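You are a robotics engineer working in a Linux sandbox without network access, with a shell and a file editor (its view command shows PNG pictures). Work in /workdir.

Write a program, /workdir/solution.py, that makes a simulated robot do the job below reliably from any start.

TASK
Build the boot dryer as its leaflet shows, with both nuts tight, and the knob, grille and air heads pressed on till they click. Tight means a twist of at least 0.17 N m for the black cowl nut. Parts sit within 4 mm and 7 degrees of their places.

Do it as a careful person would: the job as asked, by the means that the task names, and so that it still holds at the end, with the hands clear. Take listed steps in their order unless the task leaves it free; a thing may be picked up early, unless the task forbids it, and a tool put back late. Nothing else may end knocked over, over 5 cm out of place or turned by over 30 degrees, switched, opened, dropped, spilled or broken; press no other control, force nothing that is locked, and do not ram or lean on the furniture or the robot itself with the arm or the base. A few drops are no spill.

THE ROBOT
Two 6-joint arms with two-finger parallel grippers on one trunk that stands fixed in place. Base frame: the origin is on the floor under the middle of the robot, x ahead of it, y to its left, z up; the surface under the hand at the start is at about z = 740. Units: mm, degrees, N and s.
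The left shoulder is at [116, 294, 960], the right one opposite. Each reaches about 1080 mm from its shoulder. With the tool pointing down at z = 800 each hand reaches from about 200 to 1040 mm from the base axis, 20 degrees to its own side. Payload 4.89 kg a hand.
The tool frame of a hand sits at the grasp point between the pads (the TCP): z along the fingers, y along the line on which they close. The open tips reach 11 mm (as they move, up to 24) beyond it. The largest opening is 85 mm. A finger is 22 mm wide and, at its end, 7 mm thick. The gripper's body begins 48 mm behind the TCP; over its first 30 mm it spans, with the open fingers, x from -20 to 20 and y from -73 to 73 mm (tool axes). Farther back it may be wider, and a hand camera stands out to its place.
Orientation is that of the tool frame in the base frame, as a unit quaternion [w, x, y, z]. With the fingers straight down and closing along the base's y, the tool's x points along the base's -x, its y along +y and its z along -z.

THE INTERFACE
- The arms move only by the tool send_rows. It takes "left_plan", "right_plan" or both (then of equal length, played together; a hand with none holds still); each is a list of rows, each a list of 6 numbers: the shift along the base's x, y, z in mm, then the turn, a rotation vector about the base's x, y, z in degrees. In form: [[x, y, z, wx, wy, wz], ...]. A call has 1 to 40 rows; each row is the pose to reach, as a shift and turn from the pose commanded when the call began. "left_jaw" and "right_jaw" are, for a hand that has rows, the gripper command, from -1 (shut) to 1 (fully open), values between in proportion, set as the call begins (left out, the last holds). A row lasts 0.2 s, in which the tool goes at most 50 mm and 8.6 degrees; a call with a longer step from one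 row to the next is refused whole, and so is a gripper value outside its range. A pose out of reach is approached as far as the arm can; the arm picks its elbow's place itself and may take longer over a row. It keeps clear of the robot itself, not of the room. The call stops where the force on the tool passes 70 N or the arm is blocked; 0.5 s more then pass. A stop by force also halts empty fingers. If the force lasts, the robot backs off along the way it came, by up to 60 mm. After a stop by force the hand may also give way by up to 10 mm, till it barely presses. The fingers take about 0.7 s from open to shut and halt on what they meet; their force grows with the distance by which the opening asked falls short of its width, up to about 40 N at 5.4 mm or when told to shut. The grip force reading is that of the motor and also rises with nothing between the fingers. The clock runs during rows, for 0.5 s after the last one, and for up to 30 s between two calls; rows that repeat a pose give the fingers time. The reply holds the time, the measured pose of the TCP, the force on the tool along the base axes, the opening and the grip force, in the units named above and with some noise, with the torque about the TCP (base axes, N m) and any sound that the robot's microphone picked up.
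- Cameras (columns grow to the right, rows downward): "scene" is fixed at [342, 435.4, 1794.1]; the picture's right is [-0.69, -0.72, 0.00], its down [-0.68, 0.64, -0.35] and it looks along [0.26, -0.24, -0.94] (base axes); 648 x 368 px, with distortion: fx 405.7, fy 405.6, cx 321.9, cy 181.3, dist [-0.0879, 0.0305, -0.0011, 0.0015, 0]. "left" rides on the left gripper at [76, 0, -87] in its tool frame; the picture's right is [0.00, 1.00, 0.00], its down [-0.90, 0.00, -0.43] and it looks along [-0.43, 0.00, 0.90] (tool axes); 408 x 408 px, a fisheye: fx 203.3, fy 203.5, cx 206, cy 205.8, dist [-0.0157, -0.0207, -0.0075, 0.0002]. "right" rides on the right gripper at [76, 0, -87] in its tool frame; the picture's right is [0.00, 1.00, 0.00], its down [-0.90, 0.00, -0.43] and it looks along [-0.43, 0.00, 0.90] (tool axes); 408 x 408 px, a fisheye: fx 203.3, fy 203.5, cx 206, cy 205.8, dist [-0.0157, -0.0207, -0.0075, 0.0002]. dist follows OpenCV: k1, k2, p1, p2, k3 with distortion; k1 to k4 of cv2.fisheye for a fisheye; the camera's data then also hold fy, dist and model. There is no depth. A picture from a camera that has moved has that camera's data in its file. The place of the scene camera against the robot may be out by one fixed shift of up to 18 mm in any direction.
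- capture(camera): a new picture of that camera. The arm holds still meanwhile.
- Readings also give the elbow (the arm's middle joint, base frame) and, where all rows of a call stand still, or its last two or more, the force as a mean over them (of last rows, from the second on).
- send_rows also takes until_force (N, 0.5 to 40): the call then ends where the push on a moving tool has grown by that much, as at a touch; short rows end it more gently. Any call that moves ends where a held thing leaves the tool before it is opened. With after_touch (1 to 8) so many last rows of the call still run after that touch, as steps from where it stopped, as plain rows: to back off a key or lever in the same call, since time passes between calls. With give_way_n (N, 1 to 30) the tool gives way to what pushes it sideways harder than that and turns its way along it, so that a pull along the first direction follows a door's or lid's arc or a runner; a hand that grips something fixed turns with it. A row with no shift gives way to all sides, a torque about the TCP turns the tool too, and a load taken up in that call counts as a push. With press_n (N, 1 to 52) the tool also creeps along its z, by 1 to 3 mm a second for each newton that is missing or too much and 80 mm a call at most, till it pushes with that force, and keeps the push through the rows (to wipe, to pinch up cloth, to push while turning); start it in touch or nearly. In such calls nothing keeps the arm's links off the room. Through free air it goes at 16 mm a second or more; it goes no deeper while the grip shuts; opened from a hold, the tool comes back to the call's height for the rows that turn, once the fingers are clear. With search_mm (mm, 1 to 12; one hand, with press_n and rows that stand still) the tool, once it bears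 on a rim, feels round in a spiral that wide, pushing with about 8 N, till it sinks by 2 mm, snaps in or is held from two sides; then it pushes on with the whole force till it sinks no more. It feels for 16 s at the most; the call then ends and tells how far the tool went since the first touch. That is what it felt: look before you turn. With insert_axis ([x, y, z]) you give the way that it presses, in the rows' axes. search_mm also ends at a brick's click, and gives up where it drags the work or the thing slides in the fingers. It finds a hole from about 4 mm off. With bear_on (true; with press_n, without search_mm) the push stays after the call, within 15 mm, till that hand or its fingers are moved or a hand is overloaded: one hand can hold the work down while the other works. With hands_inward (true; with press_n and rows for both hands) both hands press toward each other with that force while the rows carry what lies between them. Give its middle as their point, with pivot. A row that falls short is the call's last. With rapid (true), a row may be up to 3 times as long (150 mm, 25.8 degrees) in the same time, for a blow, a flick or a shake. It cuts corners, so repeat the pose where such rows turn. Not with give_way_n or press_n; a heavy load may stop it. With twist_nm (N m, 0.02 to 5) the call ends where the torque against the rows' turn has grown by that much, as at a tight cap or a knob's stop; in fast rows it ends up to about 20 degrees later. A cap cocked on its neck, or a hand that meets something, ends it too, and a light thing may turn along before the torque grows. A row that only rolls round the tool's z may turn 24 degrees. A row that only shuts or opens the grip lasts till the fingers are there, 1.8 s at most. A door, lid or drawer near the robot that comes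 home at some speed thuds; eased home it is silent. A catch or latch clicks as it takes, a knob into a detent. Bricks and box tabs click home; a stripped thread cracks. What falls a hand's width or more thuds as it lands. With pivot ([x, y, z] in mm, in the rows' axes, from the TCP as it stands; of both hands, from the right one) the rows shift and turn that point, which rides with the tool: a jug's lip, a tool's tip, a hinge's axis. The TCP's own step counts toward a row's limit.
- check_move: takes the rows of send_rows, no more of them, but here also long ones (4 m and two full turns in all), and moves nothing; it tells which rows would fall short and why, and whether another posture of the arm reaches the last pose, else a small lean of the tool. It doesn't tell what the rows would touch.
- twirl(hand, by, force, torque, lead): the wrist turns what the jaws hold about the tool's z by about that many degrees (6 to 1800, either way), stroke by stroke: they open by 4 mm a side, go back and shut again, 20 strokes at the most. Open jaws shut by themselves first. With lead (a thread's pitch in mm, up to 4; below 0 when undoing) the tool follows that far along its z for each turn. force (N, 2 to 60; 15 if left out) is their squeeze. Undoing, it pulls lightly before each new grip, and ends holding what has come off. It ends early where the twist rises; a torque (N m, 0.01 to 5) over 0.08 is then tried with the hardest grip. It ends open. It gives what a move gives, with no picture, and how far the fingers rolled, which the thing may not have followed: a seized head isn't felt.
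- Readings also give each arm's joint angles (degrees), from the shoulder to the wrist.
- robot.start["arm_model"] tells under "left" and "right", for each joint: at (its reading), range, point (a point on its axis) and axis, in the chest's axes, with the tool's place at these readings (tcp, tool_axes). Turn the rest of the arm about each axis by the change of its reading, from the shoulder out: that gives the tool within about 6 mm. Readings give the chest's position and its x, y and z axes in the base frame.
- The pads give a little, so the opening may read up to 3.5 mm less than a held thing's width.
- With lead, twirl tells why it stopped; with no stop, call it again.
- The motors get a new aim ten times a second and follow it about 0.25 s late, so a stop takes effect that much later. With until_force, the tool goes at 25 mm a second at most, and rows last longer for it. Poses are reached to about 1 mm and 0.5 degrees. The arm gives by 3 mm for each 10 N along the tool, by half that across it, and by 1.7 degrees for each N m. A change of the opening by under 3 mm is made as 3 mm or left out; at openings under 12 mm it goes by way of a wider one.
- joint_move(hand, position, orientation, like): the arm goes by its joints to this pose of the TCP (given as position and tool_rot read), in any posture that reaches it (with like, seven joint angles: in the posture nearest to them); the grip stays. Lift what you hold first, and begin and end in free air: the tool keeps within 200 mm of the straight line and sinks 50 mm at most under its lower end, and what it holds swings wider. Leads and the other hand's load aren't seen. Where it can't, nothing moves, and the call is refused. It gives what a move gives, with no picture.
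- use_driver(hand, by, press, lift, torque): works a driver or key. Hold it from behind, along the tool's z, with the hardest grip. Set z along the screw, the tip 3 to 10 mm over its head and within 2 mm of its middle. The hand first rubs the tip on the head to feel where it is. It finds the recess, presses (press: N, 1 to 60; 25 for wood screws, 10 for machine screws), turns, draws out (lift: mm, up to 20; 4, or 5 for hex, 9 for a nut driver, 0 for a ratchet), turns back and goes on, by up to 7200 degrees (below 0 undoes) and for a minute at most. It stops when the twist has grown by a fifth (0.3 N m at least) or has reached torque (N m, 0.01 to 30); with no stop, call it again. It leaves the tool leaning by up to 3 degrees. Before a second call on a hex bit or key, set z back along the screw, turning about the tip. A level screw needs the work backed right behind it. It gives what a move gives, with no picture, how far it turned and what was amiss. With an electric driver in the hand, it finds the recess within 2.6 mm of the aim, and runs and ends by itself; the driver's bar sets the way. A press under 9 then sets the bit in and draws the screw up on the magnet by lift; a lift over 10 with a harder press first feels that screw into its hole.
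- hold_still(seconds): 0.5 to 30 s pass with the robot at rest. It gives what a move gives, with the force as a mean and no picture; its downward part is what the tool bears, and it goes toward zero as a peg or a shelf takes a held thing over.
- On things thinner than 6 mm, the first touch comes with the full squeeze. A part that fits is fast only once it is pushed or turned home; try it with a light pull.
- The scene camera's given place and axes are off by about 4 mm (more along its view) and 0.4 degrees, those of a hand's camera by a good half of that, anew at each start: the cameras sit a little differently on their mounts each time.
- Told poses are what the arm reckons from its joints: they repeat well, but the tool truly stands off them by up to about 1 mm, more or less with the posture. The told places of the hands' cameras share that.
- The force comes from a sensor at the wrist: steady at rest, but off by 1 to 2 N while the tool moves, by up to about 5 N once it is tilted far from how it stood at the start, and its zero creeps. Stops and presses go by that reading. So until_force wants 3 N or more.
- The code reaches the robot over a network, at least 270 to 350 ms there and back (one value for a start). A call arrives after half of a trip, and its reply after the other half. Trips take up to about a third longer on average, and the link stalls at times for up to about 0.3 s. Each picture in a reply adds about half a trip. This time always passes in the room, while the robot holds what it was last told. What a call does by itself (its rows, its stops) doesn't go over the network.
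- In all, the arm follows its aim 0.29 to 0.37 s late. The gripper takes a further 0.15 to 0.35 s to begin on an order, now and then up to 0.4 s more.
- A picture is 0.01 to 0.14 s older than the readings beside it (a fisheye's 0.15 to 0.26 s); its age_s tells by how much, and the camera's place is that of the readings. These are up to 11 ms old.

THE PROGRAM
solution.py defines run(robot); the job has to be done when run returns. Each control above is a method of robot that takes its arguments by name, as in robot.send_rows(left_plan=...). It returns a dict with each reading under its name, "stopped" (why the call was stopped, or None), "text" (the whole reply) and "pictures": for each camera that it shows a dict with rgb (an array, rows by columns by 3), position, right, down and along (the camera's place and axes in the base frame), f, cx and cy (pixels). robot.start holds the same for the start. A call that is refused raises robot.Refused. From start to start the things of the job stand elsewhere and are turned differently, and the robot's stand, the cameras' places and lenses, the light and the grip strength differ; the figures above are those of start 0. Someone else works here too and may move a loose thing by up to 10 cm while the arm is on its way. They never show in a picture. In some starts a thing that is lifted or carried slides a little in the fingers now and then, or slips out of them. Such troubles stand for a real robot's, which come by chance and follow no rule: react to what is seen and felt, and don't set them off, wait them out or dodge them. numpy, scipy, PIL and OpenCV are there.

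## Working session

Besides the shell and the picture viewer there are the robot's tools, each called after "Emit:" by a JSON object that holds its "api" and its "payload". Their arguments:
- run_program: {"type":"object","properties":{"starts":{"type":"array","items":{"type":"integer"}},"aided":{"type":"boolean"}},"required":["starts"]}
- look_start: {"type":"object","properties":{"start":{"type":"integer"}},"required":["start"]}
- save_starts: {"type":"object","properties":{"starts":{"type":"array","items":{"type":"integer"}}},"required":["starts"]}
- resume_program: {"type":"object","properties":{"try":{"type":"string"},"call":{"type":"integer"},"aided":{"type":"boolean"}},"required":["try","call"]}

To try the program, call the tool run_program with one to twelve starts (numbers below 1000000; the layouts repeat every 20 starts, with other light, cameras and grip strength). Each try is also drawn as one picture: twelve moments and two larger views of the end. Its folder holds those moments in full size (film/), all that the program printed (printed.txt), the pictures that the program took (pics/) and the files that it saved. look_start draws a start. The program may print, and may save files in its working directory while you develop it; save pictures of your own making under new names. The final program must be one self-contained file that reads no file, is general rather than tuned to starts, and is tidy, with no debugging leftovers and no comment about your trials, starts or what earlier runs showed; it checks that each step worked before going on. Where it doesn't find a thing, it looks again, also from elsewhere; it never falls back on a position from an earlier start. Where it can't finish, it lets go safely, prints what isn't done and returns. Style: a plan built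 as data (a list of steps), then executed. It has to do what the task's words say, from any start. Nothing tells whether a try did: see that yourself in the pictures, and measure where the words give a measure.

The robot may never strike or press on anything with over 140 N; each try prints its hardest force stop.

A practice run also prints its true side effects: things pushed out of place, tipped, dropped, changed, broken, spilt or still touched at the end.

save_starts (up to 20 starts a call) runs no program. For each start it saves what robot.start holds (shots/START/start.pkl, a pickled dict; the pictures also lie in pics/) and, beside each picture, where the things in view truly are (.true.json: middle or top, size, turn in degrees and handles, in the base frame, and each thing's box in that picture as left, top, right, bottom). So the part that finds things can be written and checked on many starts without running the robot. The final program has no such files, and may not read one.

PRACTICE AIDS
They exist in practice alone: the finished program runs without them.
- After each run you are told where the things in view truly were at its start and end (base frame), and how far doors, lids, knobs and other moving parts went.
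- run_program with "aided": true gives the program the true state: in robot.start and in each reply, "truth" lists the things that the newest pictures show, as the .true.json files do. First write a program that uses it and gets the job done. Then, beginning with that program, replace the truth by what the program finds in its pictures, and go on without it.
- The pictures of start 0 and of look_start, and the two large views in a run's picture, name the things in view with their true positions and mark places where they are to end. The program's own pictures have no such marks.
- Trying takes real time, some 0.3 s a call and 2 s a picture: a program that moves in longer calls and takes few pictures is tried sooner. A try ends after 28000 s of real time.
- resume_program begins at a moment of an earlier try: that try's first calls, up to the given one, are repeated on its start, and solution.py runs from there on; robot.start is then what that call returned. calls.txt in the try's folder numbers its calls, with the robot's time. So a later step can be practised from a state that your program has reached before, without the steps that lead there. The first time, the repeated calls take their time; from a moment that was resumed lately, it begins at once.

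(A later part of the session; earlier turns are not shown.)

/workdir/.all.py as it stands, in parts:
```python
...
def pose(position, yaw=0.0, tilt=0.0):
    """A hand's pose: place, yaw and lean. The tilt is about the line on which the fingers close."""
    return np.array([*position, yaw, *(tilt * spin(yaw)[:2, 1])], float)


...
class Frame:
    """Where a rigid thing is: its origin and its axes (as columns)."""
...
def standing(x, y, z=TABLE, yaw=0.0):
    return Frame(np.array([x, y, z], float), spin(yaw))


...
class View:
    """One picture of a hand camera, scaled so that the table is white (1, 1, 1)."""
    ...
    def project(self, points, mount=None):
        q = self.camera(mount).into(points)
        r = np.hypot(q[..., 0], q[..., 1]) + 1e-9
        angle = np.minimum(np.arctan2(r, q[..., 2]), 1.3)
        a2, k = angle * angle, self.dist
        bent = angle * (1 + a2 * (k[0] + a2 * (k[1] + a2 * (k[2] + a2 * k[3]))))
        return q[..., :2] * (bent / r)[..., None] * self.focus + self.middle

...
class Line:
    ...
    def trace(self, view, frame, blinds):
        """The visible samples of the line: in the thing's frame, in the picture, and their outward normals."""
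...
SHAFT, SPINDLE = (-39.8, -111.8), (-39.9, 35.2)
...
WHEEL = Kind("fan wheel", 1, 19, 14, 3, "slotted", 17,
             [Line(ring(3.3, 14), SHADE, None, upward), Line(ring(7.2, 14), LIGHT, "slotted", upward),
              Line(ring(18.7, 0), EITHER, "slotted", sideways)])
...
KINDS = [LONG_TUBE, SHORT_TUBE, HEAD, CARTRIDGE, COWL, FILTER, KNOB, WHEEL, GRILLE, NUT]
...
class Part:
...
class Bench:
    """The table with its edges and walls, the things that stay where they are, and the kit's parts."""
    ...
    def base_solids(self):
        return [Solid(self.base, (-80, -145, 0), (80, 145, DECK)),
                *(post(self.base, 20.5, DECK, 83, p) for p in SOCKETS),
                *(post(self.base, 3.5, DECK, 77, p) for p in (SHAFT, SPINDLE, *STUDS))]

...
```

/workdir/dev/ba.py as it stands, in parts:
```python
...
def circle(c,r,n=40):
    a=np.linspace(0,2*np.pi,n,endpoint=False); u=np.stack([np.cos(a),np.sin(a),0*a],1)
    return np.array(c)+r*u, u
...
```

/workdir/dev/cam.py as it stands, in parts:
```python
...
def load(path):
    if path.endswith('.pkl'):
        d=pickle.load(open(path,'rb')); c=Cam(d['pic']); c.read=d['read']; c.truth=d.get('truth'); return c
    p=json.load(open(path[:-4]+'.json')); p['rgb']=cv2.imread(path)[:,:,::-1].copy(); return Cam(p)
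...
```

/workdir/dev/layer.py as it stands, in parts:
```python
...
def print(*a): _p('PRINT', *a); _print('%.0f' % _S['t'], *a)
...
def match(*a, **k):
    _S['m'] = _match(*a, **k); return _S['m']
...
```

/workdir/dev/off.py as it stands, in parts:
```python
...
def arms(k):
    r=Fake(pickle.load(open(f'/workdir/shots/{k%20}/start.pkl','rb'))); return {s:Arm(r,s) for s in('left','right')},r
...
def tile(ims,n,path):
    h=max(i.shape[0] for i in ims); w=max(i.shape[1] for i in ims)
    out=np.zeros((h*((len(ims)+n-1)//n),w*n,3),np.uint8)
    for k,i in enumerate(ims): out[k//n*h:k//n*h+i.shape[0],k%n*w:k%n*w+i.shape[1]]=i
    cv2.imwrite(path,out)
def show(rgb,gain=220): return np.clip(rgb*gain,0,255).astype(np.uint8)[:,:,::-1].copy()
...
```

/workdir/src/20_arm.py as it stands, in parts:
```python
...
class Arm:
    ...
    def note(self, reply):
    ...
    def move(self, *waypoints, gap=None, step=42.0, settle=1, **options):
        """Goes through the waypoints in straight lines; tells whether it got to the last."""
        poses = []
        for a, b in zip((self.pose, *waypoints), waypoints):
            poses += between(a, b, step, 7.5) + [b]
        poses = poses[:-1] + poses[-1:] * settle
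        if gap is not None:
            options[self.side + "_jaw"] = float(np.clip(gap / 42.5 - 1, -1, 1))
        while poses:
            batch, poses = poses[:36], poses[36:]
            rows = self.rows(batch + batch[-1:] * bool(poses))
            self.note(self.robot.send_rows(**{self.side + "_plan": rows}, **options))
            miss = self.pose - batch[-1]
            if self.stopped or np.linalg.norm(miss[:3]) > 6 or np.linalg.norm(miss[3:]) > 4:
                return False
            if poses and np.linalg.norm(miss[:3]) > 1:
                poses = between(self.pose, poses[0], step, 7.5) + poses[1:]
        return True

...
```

```bash
cd /workdir; cat runs/013_start2/log.txt | grep -v "'until_force': 5" | cut -c1-190 | sed -e 's/send_rows //' -e "s/'until_force'/uf/" -e 's/ | None//g' -e 's/stopped in row [0-9]* (left hand)//' | head -150
```

```text
    35 #28 survey [574.5 149.9 739.7] -0.1 mount [ 1.1 -0.7 -0.3 -0.3 -0.  -0. ] missing []
    35 #28 STEP 0 heat knob
    55 #35   pick True heat knob [664.6 352.5 740. ] tilt 0 hand [664.8 352.5 768.6  29.7  -0.2   0.3] gap 27.7 true-est [-0.6 -0.5  0. ] tilt 0
    59 #38   load v11 pinch [-0.1  0.   0. ] turn [-0.  -0.1 -0. ] m 0.96/0.55 true-est [-0.7 -1.1 -0.2] tilt 0
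    59 #38   locate v11 [-0.1 -0.2  0. ] tilt 0.0 m 0.95/0.48
    64 #40     {uf: 6} z 833.9 F [-0.3, 0.2, 0.8] Mz 0.0 gap 27.7 | : touch 
    64 #40   inserted [ 0.7 -0.4  8.6 -0.   0.2  0.1] yaw 30
    68 #41     {uf: 28} z 821.8 F [-1.7, 3.0, 11.4] Mz -0.01 gap 27.7 | snap 
    72 #45   locate v12 [-0.1 -0.1  0. ] tilt 0.0 m 0.94/0.40
    72 #45   inspect 0.6169868780058323 true-est [-0.6 -0.2  0.3] tilt 0
    72 #45 STEP 1 fan wheel
    87 #53   pick True fan wheel [ 719.4 -207.   740. ] tilt 0 hand [ 719.5 -207.3  765.8   45.     0.    -0.1] gap 36.7 true-est [-0.4 -1.   0. ] tilt 0
    94 #57   load v15 pinch [ 0.2  0.  -0.7] turn [-0.   0.5  0. ] m 0.48/0.79 true-est [-0.6 -0.3 -1. ] tilt 0
    94 #57   locate v15 [-0.2  0.6  0. ] tilt 0.0 m 0.96/0.63
   100 #59     {uf: 6} z 823.1 F [-0.3, -0.3, 1.2] Mz 0.0 gap 36.7 | : touch 
   100 #59   inserted [ 0.1 -0.   1.3  0.   0.1  0. ] yaw 45
   104 #62   locate v16 [-0.5  0.6  0. ] tilt 0.0 m 0.95/0.65
   104 #62   inspect 1.232040351107912 true-est [-0.6 -0.2  0.3] tilt 0
   104 #62 STEP 2 fan cowl
   111 #68   GONE v18 fan cowl [443.  149.2 740. ] true-est [-20.   49.8   0. ] tilt 0
   111 #68   FOUND v18 fan cowl [423.7 199.6 740. ] tilt 0 true-est [-0.7 -0.6  0. ] tilt 0
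   111 #68   pick False fan cowl [443.  149.2 740. ] tilt 0 hand [442.5 149.4 831.7  28.9  -0.2   0.4] gap 69.8 true-est [-20.   49.8   0. ] tilt 0
   127 #76   pick True fan cowl [423.8 199.4 740. ] tilt 0 hand [423.7 199.2 771.5 -45.5   0.3  -0.1] gap 55.4 true-est [-0.8  0.6  0. ] tilt 0
   130 #79   load v21 pinch [-0.1  0.5 -0.1] turn [-0.   0.6  0.2] m 0.78/0.53 true-est [-1.2  0.1 -0.4] tilt 0
   130 #79   locate v21 [-0.2 -0.   0. ] tilt 0.0 m 0.96/0.58
   136 #81     {uf: 6} z 826.6 F [-0.1, 0.3, 0.5] Mz 0.0 gap 55.4 | : touch 
   136 #81   inserted [ 1.1 -0.1  0.5 -0.   0.2  0.2] yaw -45
   139 #84   locate v22 [-0.1  0.1  0. ] tilt 0.0 m 0.96/0.58
   139 #84   inspect 1.8916130683720667 true-est [-0.6 -0.2  0.3] tilt 0
   139 #84 STEP 3 cowl nut
   152 #92   pick True cowl nut [431.3 304.4 740. ] tilt 0 hand [431.1 304.1 766.7 -44.6  -0.1  -0.2] gap 24.5 
   156 #95   load v25 pinch [-0.3  0.3 -0.2] turn [-0.   0.5 -0. ] m 0.88/0.79 
   156 #95   locate v25 [-0.   0.1  0. ] tilt 0.0 m 0.96/0.58
   161 #97     {uf: 6} z 840.9 F [-0.3, -0.6, 0.2] Mz -0.01 gap 24.5 | : touch 
   164 #98     {'press_n': 8, 'search_mm': 4, 'insert_axis': [0, 0, -1]} z 833.2 F [0.2, 0.2, 1.6] Mz -0.02 gap 24.5 | : it sank and bears again, or is 
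   164 #98   inserted [ 0.2 -1.6  6.  -0.1  0.2  0.4] yaw -45
   230 #100     twirl {'hand': 'left', 'by': 1800, 'lead': 1.0, 'torque': 0.25} z 831.9 F [0.2, 0.3, -0.1] Mz -0.03 gap 37.1 {'fingers rolled': 1030.0, 'strokes': 7}
   293 #101     twirl {'hand': 'left', 'by': 1800, 'lead': 1.0, 'torque': 0.25} z 831.1 F [-0.1, 0.4, 0.2] Mz -0.01 gap 36.4 {'fingers rolled': 900.0, 'strokes': 6}
   329 #102     twirl {'hand': 'left', 'by': 1800, 'lead': 1.0, 'torque': 0.25} z 830.4 F [0.2, 0.3, -0.3] Mz -0.01 gap 37.1 | the twist at the wrist rose to the torque asked for {'fi
   332 #104     {'twist_nm': 0.22} z 830.4 F [0.1, 1.0, 0.0] Mz -0.36 gap 24.1 | : the torque grew by the amount asked 
   335 #107   locate v26 [-0.6  0.6  0. ] tilt 0.0 m 0.95/0.63
   335 #107   inspect 1.8667743795516571 
   335 #107 STEP 4 cowl nut
   349 #115   pick True cowl nut [343.2 -13.6 740. ] tilt 0 hand [343.3 -13.8 766.8 -15.1   0.    0.2] gap 24.8 
   354 #118   load v29 pinch [-0.7  0.  -0. ] turn [-0.   0.6 -0. ] m 0.89/0.80 
   354 #118   locate v29 [-0.5  0.2  0. ] tilt 0.0 m 0.93/0.58
   359 #120     {uf: 6} z 833.5 F [-0.4, -0.1, -2.6] Mz -0.03 gap 24.8 | : touch 
   359 #120   inserted [ 0.7  0.4  6.1 -0.1 -0.1 -0.3] yaw -15
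   426 #122     twirl {'hand': 'left', 'by': 1800, 'lead': 1.0, 'torque': 0.25} z 832.1 F [0.5, 0.3, 0.1] Mz 0.0 gap 37.4 {'fingers rolled': 1040.0, 'strokes': 7}
   491 #123     twirl {'hand': 'left', 'by': 1800, 'lead': 1.0, 'torque': 0.25} z 829.3 F [0.1, -0.1, -0.2] Mz -0.01 gap 37.4 {'fingers rolled': 900.0, 'strokes': 6}
   527 #124     twirl {'hand': 'left', 'by': 1800, 'lead': 1.0, 'torque': 0.25} z 829.2 F [0.2, -0.2, 0.3] Mz -0.01 gap 37.1 | the twist at the wrist rose to the torque asked for {'fi
   530 #126     {'twist_nm': 0.22} z 829.2 F [0.1, 0.3, 0.9] Mz -0.31 gap 24.1 | : the torque grew by the amount asked 
   533 #129   locate v30 [-1.5  0.6  0. ] tilt 0.0 m 0.94/0.43
   533 #129   inspect 1.8308366316523461 
   533 #129 STEP 5 dust filter
   548 #137   pick True dust filter [370.9 206.4 740. ] tilt 0 hand [370.6 207.1 770.2 -44.9   0.2  -0.1] gap 40.3 true-est [-0.9  1.6  0. ] tilt 0
   551 #140   load v33 pinch [-0.9  0.3  0.3] turn [-0.1  0.2  0. ] m 0.81/0.65 true-est [-1.5  1.4  1.2] tilt 0
   551 #140   locate v33 [-1.1  0.3  0. ] tilt 0.0 m 0.96/0.59
   555 #142     {uf: 6} z 857.4 F [0.6, -0.1, 0.1] Mz -0.03 gap 40.3 | : touch 
   558 #143     {'press_n': 8, 'search_mm': 4, 'insert_axis': [0, 0, -1]} z 851.4 F [0.2, 0.5, 1.7] Mz -0.02 gap 40.3 | : it sank and bears again, or is
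   558 #143   inserted [ 0.6 -0.8  3.2  0.  -0.1 -0.2] yaw -45
   561 #146   locate v34 [-1.2 -0.1  0. ] tilt 0.0 m 0.96/0.58
   561 #146   inspect 0.29569204959204853 true-est [-1.6  0.8  0.3] tilt 0
   561 #146 STEP 6 fan grille
   576 #154   pick True fan grille [ 401.4 -164.7  740. ] tilt 0 hand [ 401.4 -165.3  763.8  -44.9    0.1   -0. ] gap 57.2 true-est [-1.4  0.7  0. ] tilt 0
   581 #157   load v37 pinch [-0.1  1.  -1.8] turn [0.  1.6 0. ] m 0.84/0.97 true-est [-1.1 -0.4 -1.2] tilt 0
   581 #157   locate v37 [-0.9  0.3  0. ] tilt 0.0 m 0.96/0.57
   586 #159     {uf: 6} z 846.1 F [-0.1, -0.1, 1.7] Mz -0.02 gap 57.2 | : touch 
   586 #159   inserted [0.6 0.1 3.4 0.1 0.3 0.1] yaw -45
   588 #160     {uf: 28} z 842.3 F [-1.5, -0.2, 19.9] Mz -0.11 gap 56.9 | snap 
   594 #164   locate v38 [-1.1  0.1  0. ] tilt 0.0 m 0.96/0.65
   594 #164   inspect 2.20721941536749 true-est [-1.6  0.8  0.3] tilt 0
   594 #164 STEP 7 cedar cartridge
   607 #172   pick True cedar cartridge [345.7 300.  740. ] tilt 0 hand [346.1 299.6 795.6 -45.   -0.4  -0.1] gap 19.4 true-est [-1.7  1.   0. ] tilt 1
   612 #175   load v41 pinch [-0.   0.2 -0.4] turn [-0.1  0.5 -0. ] m 0.80/0.51 true-est [-1.6  0.8 -0.4] tilt 1
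   612 #175   locate v41 [-0.7  0.1  0. ] tilt 0.0 m 0.97/0.67
   619 #177     {uf: 6} z 850.3 F [0.5, 0.0, 1.4] Mz -0.03 gap 19.4 | : touch 
   619 #177   inserted [ 0.4 -0.4  0.4 -0.  -0.  -0.2] yaw -45
   622 #180   locate v42 [-0.4  0.2  0. ] tilt 0.0 m 0.96/0.60
   622 #180   inspect 0.47587521036882663 true-est [-1.2  0.9  0.3] tilt 0
   622 #180 STEP 8 cedar cartridge
   636 #188   pick True cedar cartridge [769.5 386.2 740. ] tilt 0 hand [769.6 385.9 796.1 -45.1  -0.3   0.1] gap 20.2 true-est [-1.5  0.8  0. ] tilt 1
   640 #191   load v45 pinch [ 0.   0.2 -0.2] turn [-0.1  0.4 -0. ] m 0.88/0.54 true-est [-1.6  1.   0.2] tilt 1
   640 #191   locate v45 [-0.8  0.1  0. ] tilt 0.0 m 0.97/0.76
   647 #193     {uf: 6} z 851.2 F [0.6, -0.5, 0.7] Mz -0.01 gap 20.2 | : touch 
   647 #193   inserted [ 0.2  0.1  0.6 -0.  -0.1 -0.1] yaw -45
   650 #196   locate v46 [-0.5  0.1  0. ] tilt 0.0 m 0.96/0.67
   650 #196   inspect 0.4621791909244166 true-est [-2.2  0.   0.3] tilt 0
   650 #196 STEP 9 cedar cartridge
   664 #204   pick True cedar cartridge [525.3 -52.5 740. ] tilt 0 hand [525.3 -53.  796.8 -44.9   0.    0.4] gap 19.4 true-est [-1.3  0.5  0. ] tilt 0
   668 #207   load v49 pinch [-0.1  0.2 -0.5] turn [-0.1  0.1  0. ] m 0.86/0.50 true-est [-1.5  1.2 -0.6] tilt 0
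   668 #207   locate v49 [-1.   0.4  0. ] tilt 0.0 m 0.97/0.67
   674 #209     {uf: 6} z 851.8 F [0.0, 0.0, 0.6] Mz -0.02 gap 19.4 | : touch 
   674 #209   inserted [ 0.4 -0.3  0.8  0.   0.2 -0. ] yaw -45
   678 #212   locate v50 [-0.8  0.3  0. ] tilt 0.0 m 0.96/0.69
   678 #212   inspect 0.025096813184518396 true-est [-1.3  1.2  0.3] tilt 0
   678 #212 STEP 10 cedar cartridge
   692 #220   pick True cedar cartridge [634.9 -68.9 740. ] tilt 0 hand [634.8 -68.9 795.6 -75.4  -0.    0.2] gap 20.2 true-est [-0.9  0.9  0. ] tilt 1
   696 #223   load v53 pinch [ 0.1  0.1 -0.2] turn [-0.   0.5 -0. ] m 0.85/0.51 true-est [-0.4  0.9 -0.9] tilt 1
   696 #223   locate v53 [-1.5  1.2  0. ] tilt 0.0 m 0.93/0.45
   702 #225     {uf: 6} z 854.7 F [-0.1, -0.1, -0.3] Mz -0.02 gap 20.2 | : touch 
   720 #226     {'press_n': 8, 'search_mm': 4, 'insert_axis': [0, 0, -1]} z 847.7 F [-2.6, 0.5, 5.9] Mz -0.06 gap 20.2 {'the left tool went since the first touch': [-
   720 #226   inserted [ 0.1  3.4 -2.3 -0.4  0.1  0.4] yaw -75
   724 #229   locate v54 [-1.4  1.3  0. ] tilt 0.0 m 0.93/0.54
   724 #229   inspect 1.4049493053481683 true-est [-2.4  1.3  0.3] tilt 0
   724 #229 STEP 11 short air tube
   737 #237   pick True short air tube [606.5 354.6 740. ] tilt 0 hand [606.6 354.9 825.2 -75.   -0.    0.2] gap 29.2 true-est [-0.5  0.4  0. ] tilt 0
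   741 #240   load v57 pinch [-0.5  0.5 -0.3] turn [-0.1  0.4 -0. ] m 0.78/0.65 true-est [-0.7  0.9 -0.7] tilt 0
   741 #240   locate v57 [-1.   0.3  0. ] tilt 0.0 m 0.97/0.58
   748 #242     {uf: 6} z 886.5 F [0.1, -0.9, 1.0] Mz 0.0 gap 29.2 | : touch 
   748 #242   inserted [ 0.3 -0.2  0.9 -0.  -0.   0.1] yaw -75
   752 #245   locate v58 [-0.8  0.   0. ] tilt 0.0 m 0.97/0.63
   752 #245   inspect 0.884435521086516 true-est [-1.2  0.9  0.3] tilt 0
   752 #245 STEP 12 short air tube
   765 #252   pick True short air tube [ 598.3 -122.7  740. ] tilt 0 hand [ 598.3 -122.6  825.   -75.    -0.2   -0. ] gap 29.9 true-est [-0.3  0.7  0. ] tilt 0
   770 #255   load v61 pinch [ 0.1  0.5 -0.7] turn [-0.   0.3 -0. ] m 0.79/0.67 true-est [-1.1  1.  -1. ] tilt 0
   770 #255   locate v61 [-1.1  0.4  0. ] tilt 0.0 m 0.97/0.66
   777 #257     {uf: 6} z 886.1 F [0.3, -0.5, 0.5] Mz -0.01 gap 29.9 | : touch 
   777 #257   inserted [ 0.6 -0.1  1.1 -0.  -0.3 -0.2] yaw -75
   780 #260   locate v62 [-1.3  0.2  0. ] tilt 0.0 m 0.97/0.77
   780 #260   inspect 1.2687553026541991 true-est [-1.2  1.   0.3] tilt 0
   780 #260 STEP 13 long air tube
   794 #268   pick True long air tube [ 712.9 -133.   740. ] tilt 0 hand [ 713.1 -132.9  875.5  -75.3    0.1    0.2] gap 29.9 true-est [-0.9  1.   0. ] tilt 1
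   801 #272   load v65 pinch [ 0.4  0.4 -1.2] turn [ 0.1  0.3 -0. ] m 0.75/0.69 true-est [-0.7  0.9 -0.8] tilt 1
   801 #272   locate v65 [-1.7  0.6  0. ] tilt 0.0 m 0.95/0.41
   808 #274     {uf: 6} z 936.6 F [1.1, -0.2, 0.6] Mz -0.01 gap 29.9 | : touch 
   808 #274   inserted [ 0.5  0.1  1.6  0.  -0.   0.1] yaw -75
   811 #277   locate v66 [-1.5  0.2  0. ] tilt 0.0 m 0.96/0.48
   811 #277   inspect 1.3176272280356898 true-est [-2.3  0.2  0.3] tilt 0
   811 #277 STEP 14 long air tube
   826 #284   pick True long air tube [477.2 518.9 740. ] tilt 0 hand [478.4 513.1 877.9 -74.8  21.6   5.6] gap 29.2 true-est [-1.2  1.1  0. ] tilt 0
   831 #287   load v69 pinch [0.3 0.4 0.4] turn [0.2 0.4 0. ] m 0.73/0.50 true-est [-1.1  0.4 -0.1] tilt 0
   831 #287   locate v69 [-1.6  1.   0. ] tilt 0.0 m 0.92/0.22
   838 #289     {uf: 6} z 939.1 F [-0.2, -0.2, -0.9] Mz -0.02 gap 29.2 | : touch 
   838 #289   inserted [-0.3  0.1  0.3  0.1  0.1 -0.1] yaw -75
   841 #292   locate v70 [-1.9  0.6  0. ] tilt 0.0 m 0.93/0.29
   841 #292   inspect 2.239205725562897 true-est [-2.4  0.3  0.3] tilt 0
   841 #292 STEP 15 air head
   856 #299   pick True air head [344.9 487.5 740. ] tilt 0 hand [345.7 487.6 770.4 -60.4   0.3   0.2] gap 38.5 true-est [0.1 0.5 0. ] tilt 0
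   861 #302   load v73 pinch [-0.   0.5 -0.5] turn [-0.   0.3 -0. ] m 0.81/0.60 true-est [-0.4  0.  -0.1] tilt 0
   861 #302   locate v73 [-0.3  0.4 -0. ] tilt 0.4 m 0.95/0.47
   866 #304     {uf: 6} z 916.0 F [0.4, -0.5, -0.2] Mz -0.03 gap 38.5 | : touch 
   866 #304   inserted [ 0.   0.1  9.5 -0.   0.3  0.2] yaw -60
   870 #305     {uf: 28} z 907.0 F [-2.8, 1.0, 18.1] Mz -0.02 gap 38.5 | snap 
   874 #309   locate v74 [ 0.2 -0.3 -0. ] tilt 0.9 m 0.96/0.45
   874 #309   inspect -1.4413172984317222 true-est [-1.2  0.9  0.3] tilt 0
   874 #309 STEP 16 air head
   888 #316   pick True air head [531.4 421.  740. ] tilt 0 hand [531.9 420.9 770.3 -60.2   0.1  -0.2] gap 38.5 true-est [  86.6 -381.   137. ] tilt 0
   894 #319   load v77 pinch [-0.2  0.4 -0.7] turn [-0.   0.3 -0. ] m 0.85/0.61 true-est [ -1.3 -73.  -64.4] tilt 0
   894 #319   locate v77 [-0.2  0.1 -0. ] tilt 0.8 m 0.96/0.57
```

View /workdir/runs/013_start2/film.png

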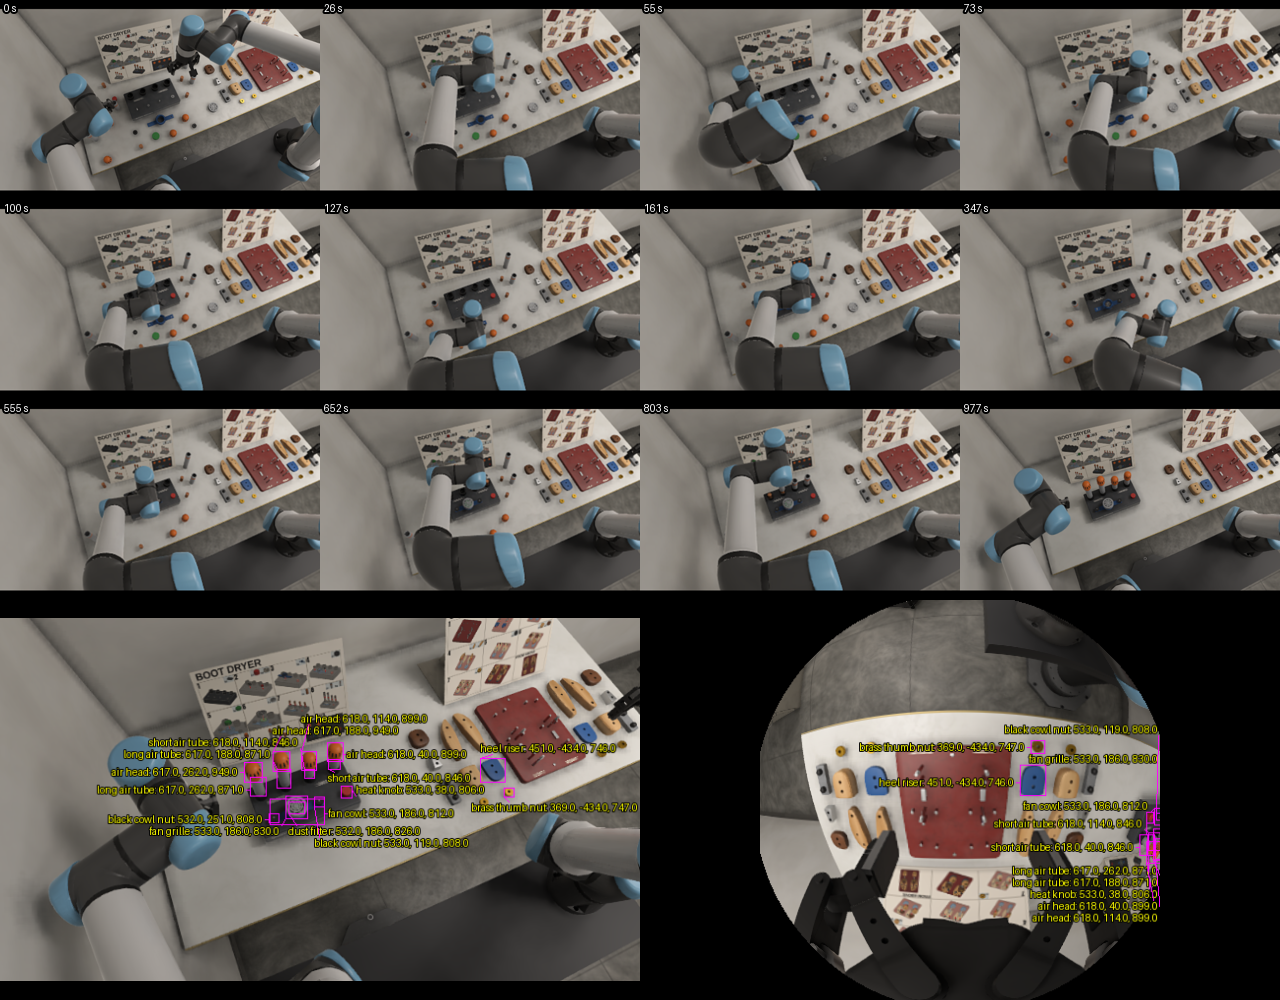

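```bash
cd /workdir; cat >> dev/off.py <<'EOF'
KIND={k.name:k for k in KINDS}
def runview(run,n):
    """a view of a run with the bench as it was known then"""
    k=int(run.split('start')[1]); A,r=arms(k); d=pickle.load(open(f'/workdir/runs/{run}/v{n:03d}.pkl','rb')); a=A[d['side']]
    a.note(d['read']); a.mount=d['mount']; v=View(d['pic'],a); v.raw=d['pic']['rgb']; v.truth=d['truth']; v.n=n
    b=None
    if d['base']:
        b=Bench(Frame(*d['base'])); b.parts=[Part(KIND[n],Frame(o,x),s) for n,o,x,s in d['parts']]
    if d['load']: a.load=Part(KIND[d['load'][0]],Frame(*d['load'][1:]))
    v.bench=b; return v
def overlay(v,lines,frame,blinds=(),half=50,z=4,at=None):
    c=v.project(frame.origin[None] if at is None else np.array([at]))[0].round().astype(int); c=np.clip(c,half,408-half)
    im=cv2.resize(show(v.rgb)[c[1]-half:c[1]+half,c[0]-half:c[0]+half],None,fx=z,fy=z,interpolation=cv2.INTER_CUBIC)
    for l in lines:
        for p in l.trace(v,frame,blinds)[1]: cv2.circle(im,tuple(((p-c+half+0.5)*z).astype(int).tolist()),1,(0,255,0),-1)
    return im
EOF
for k in 0 1 3; do grep -E "wheel|load|locate|inspect" runs/013_start$k/log.txt | cut -c1-150 | tail -n +4 | head -9; done
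cd dev; cat > t29.py <<'EOF'
from off import *
ims=[]
for run in ('013_start0','013_start1','013_start2','013_start3'):
    for n in range(13,20):
        try: v=runview(run,n)
        except FileNotFoundError: break
        a=v.arm
        if a.load and a.load.kind is WHEEL: f=v.tool@a.load.frame; bl=()
        elif not a.load and any(p.kind is WHEEL and p.seated for p in v.bench.parts) and abs(a.pose[2]-876)<3: f=v.bench.base@standing(*SPINDLE,57); bl=v.bench.base_solids()
        else: continue
        print(run,n,[np.round(match([v],[l],f,bl),2).tolist() for l in WHEEL.lines]); ims.append(overlay(v,WHEEL.lines,f,bl,45,4))
tile(ims,4,'/workdir/pics/m.png')
EOF
python t29.py
```

```text
    74 #45   inspect 2.3217636129671746 true-est [0.3 0.4 1.2] tilt 0
    87 #51   locate v13 [ 0.2 -0.7  0. ] tilt 0.0 m 0.86/0.40
    87 #51   inspect 1.0131938289591744 true-est [0.3 0.4 0.2] tilt 0
    87 #51 STEP 1 fan wheel
   102 #59   pick True fan wheel [468.4  29.3 740. ] tilt 0 hand [468.3  29.1 765.4  90.2  -0.2   0.3] gap 36.9 true-est [ 0.6 -0.3  0. ] tilt 0
   106 #62   load v16 pinch [ 0.7  0.1 -0.8] turn [0.  0.8 0. ] m 0.44/0.79 true-est [ 0.6  0.9 -0.4] tilt 1
   106 #62   locate v16 [0.  0.4 0. ] tilt 0.0 m 0.93/0.61
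   122 #68   locate v17 [0.1 0.  0. ] tilt 0.0 m 0.93/0.58
   122 #68 PRINT trouble: the fan wheel is not seen on its place
    74 #45   inspect 1.3734969930304715 true-est [0.5 0.  0.2] tilt 0
    74 #45 STEP 1 fan wheel
    89 #53   pick True fan wheel [453.8  28.2 740. ] tilt 0 hand [453.5  27.9 765.6 104.8   0.2  -0.1] gap 37.7 true-est [-0.8 -0.2  0. ] tilt 0
    93 #56 PRINT trouble: the fan wheel is not seen in the hand
    95 #57 STEP 1 fan wheel
   100 #61   load v16 pinch [ 0.2  0.4 -0.8] turn [ 0.   0.4 -0. ] m 0.41/0.78 true-est [-0.4  0.3 -1.1] tilt 0
   100 #61   locate v16 [-0.2  0.3  0. ] tilt 0.0 m 0.97/0.62
   109 #66   locate v17 [ 0.  -0.2  0. ] tilt 0.0 m 0.97/0.60
   109 #66 PRINT trouble: the fan wheel is not seen on its place
    74 #45   inspect 0.8218122734436974 true-est [-0.7 -0.4  0.6] tilt 0
    74 #45 STEP 1 fan wheel
    88 #53   pick True fan wheel [321. 314. 740.] tilt 0 hand [321.3 314.6 765.3 104.9  -0.2  -0. ] gap 37.3 true-est [ 1. -1.  0.] tilt 0
    92 #56   load v15 pinch [ 0.5  0.  -0.3] turn [0.  0.5 0. ] m 0.49/0.79 true-est [ 0.  -1.1 -0.2] tilt 0
    92 #56   locate v15 [-0.1  0.5  0. ] tilt 0.0 m 0.95/0.62
   103 #62   locate v16 [-0.5  0.3  0. ] tilt 0.0 m 0.94/0.63
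   103 #62 PRINT trouble: the fan wheel is not seen on its place
   113 #68 STEP 1 fan wheel
   116 #71 PRINT trouble: no fan wheel is in sight
013_start0 16 [[0.97, 1.0], [0.01, 1.0], [0.16, 0.37]]
013_start0 17 [[0.0, 0.0], [0.13, 1.0], [0.14, 0.33]]
013_start1 15 [[0.65, 1.0], [0.04, 1.0], [0.07, 0.37]]
013_start1 16 [[0.66, 1.0], [0.04, 1.0], [0.1, 0.37]]
013_start1 17 [[0.0, 0.0], [0.28, 1.0], [0.14, 0.32]]
013_start2 15 [[0.98, 1.0], [0.04, 1.0], [0.26, 0.36]]
013_start2 16 [[0.0, 0.0], [0.23, 1.0], [0.4, 0.33]]
013_start3 15 [[0.91, 1.0], [0.03, 1.0], [0.39, 0.37]]
013_start3 16 [[0.0, 0.0], [0.25, 1.0], [0.06, 0.3]]
```

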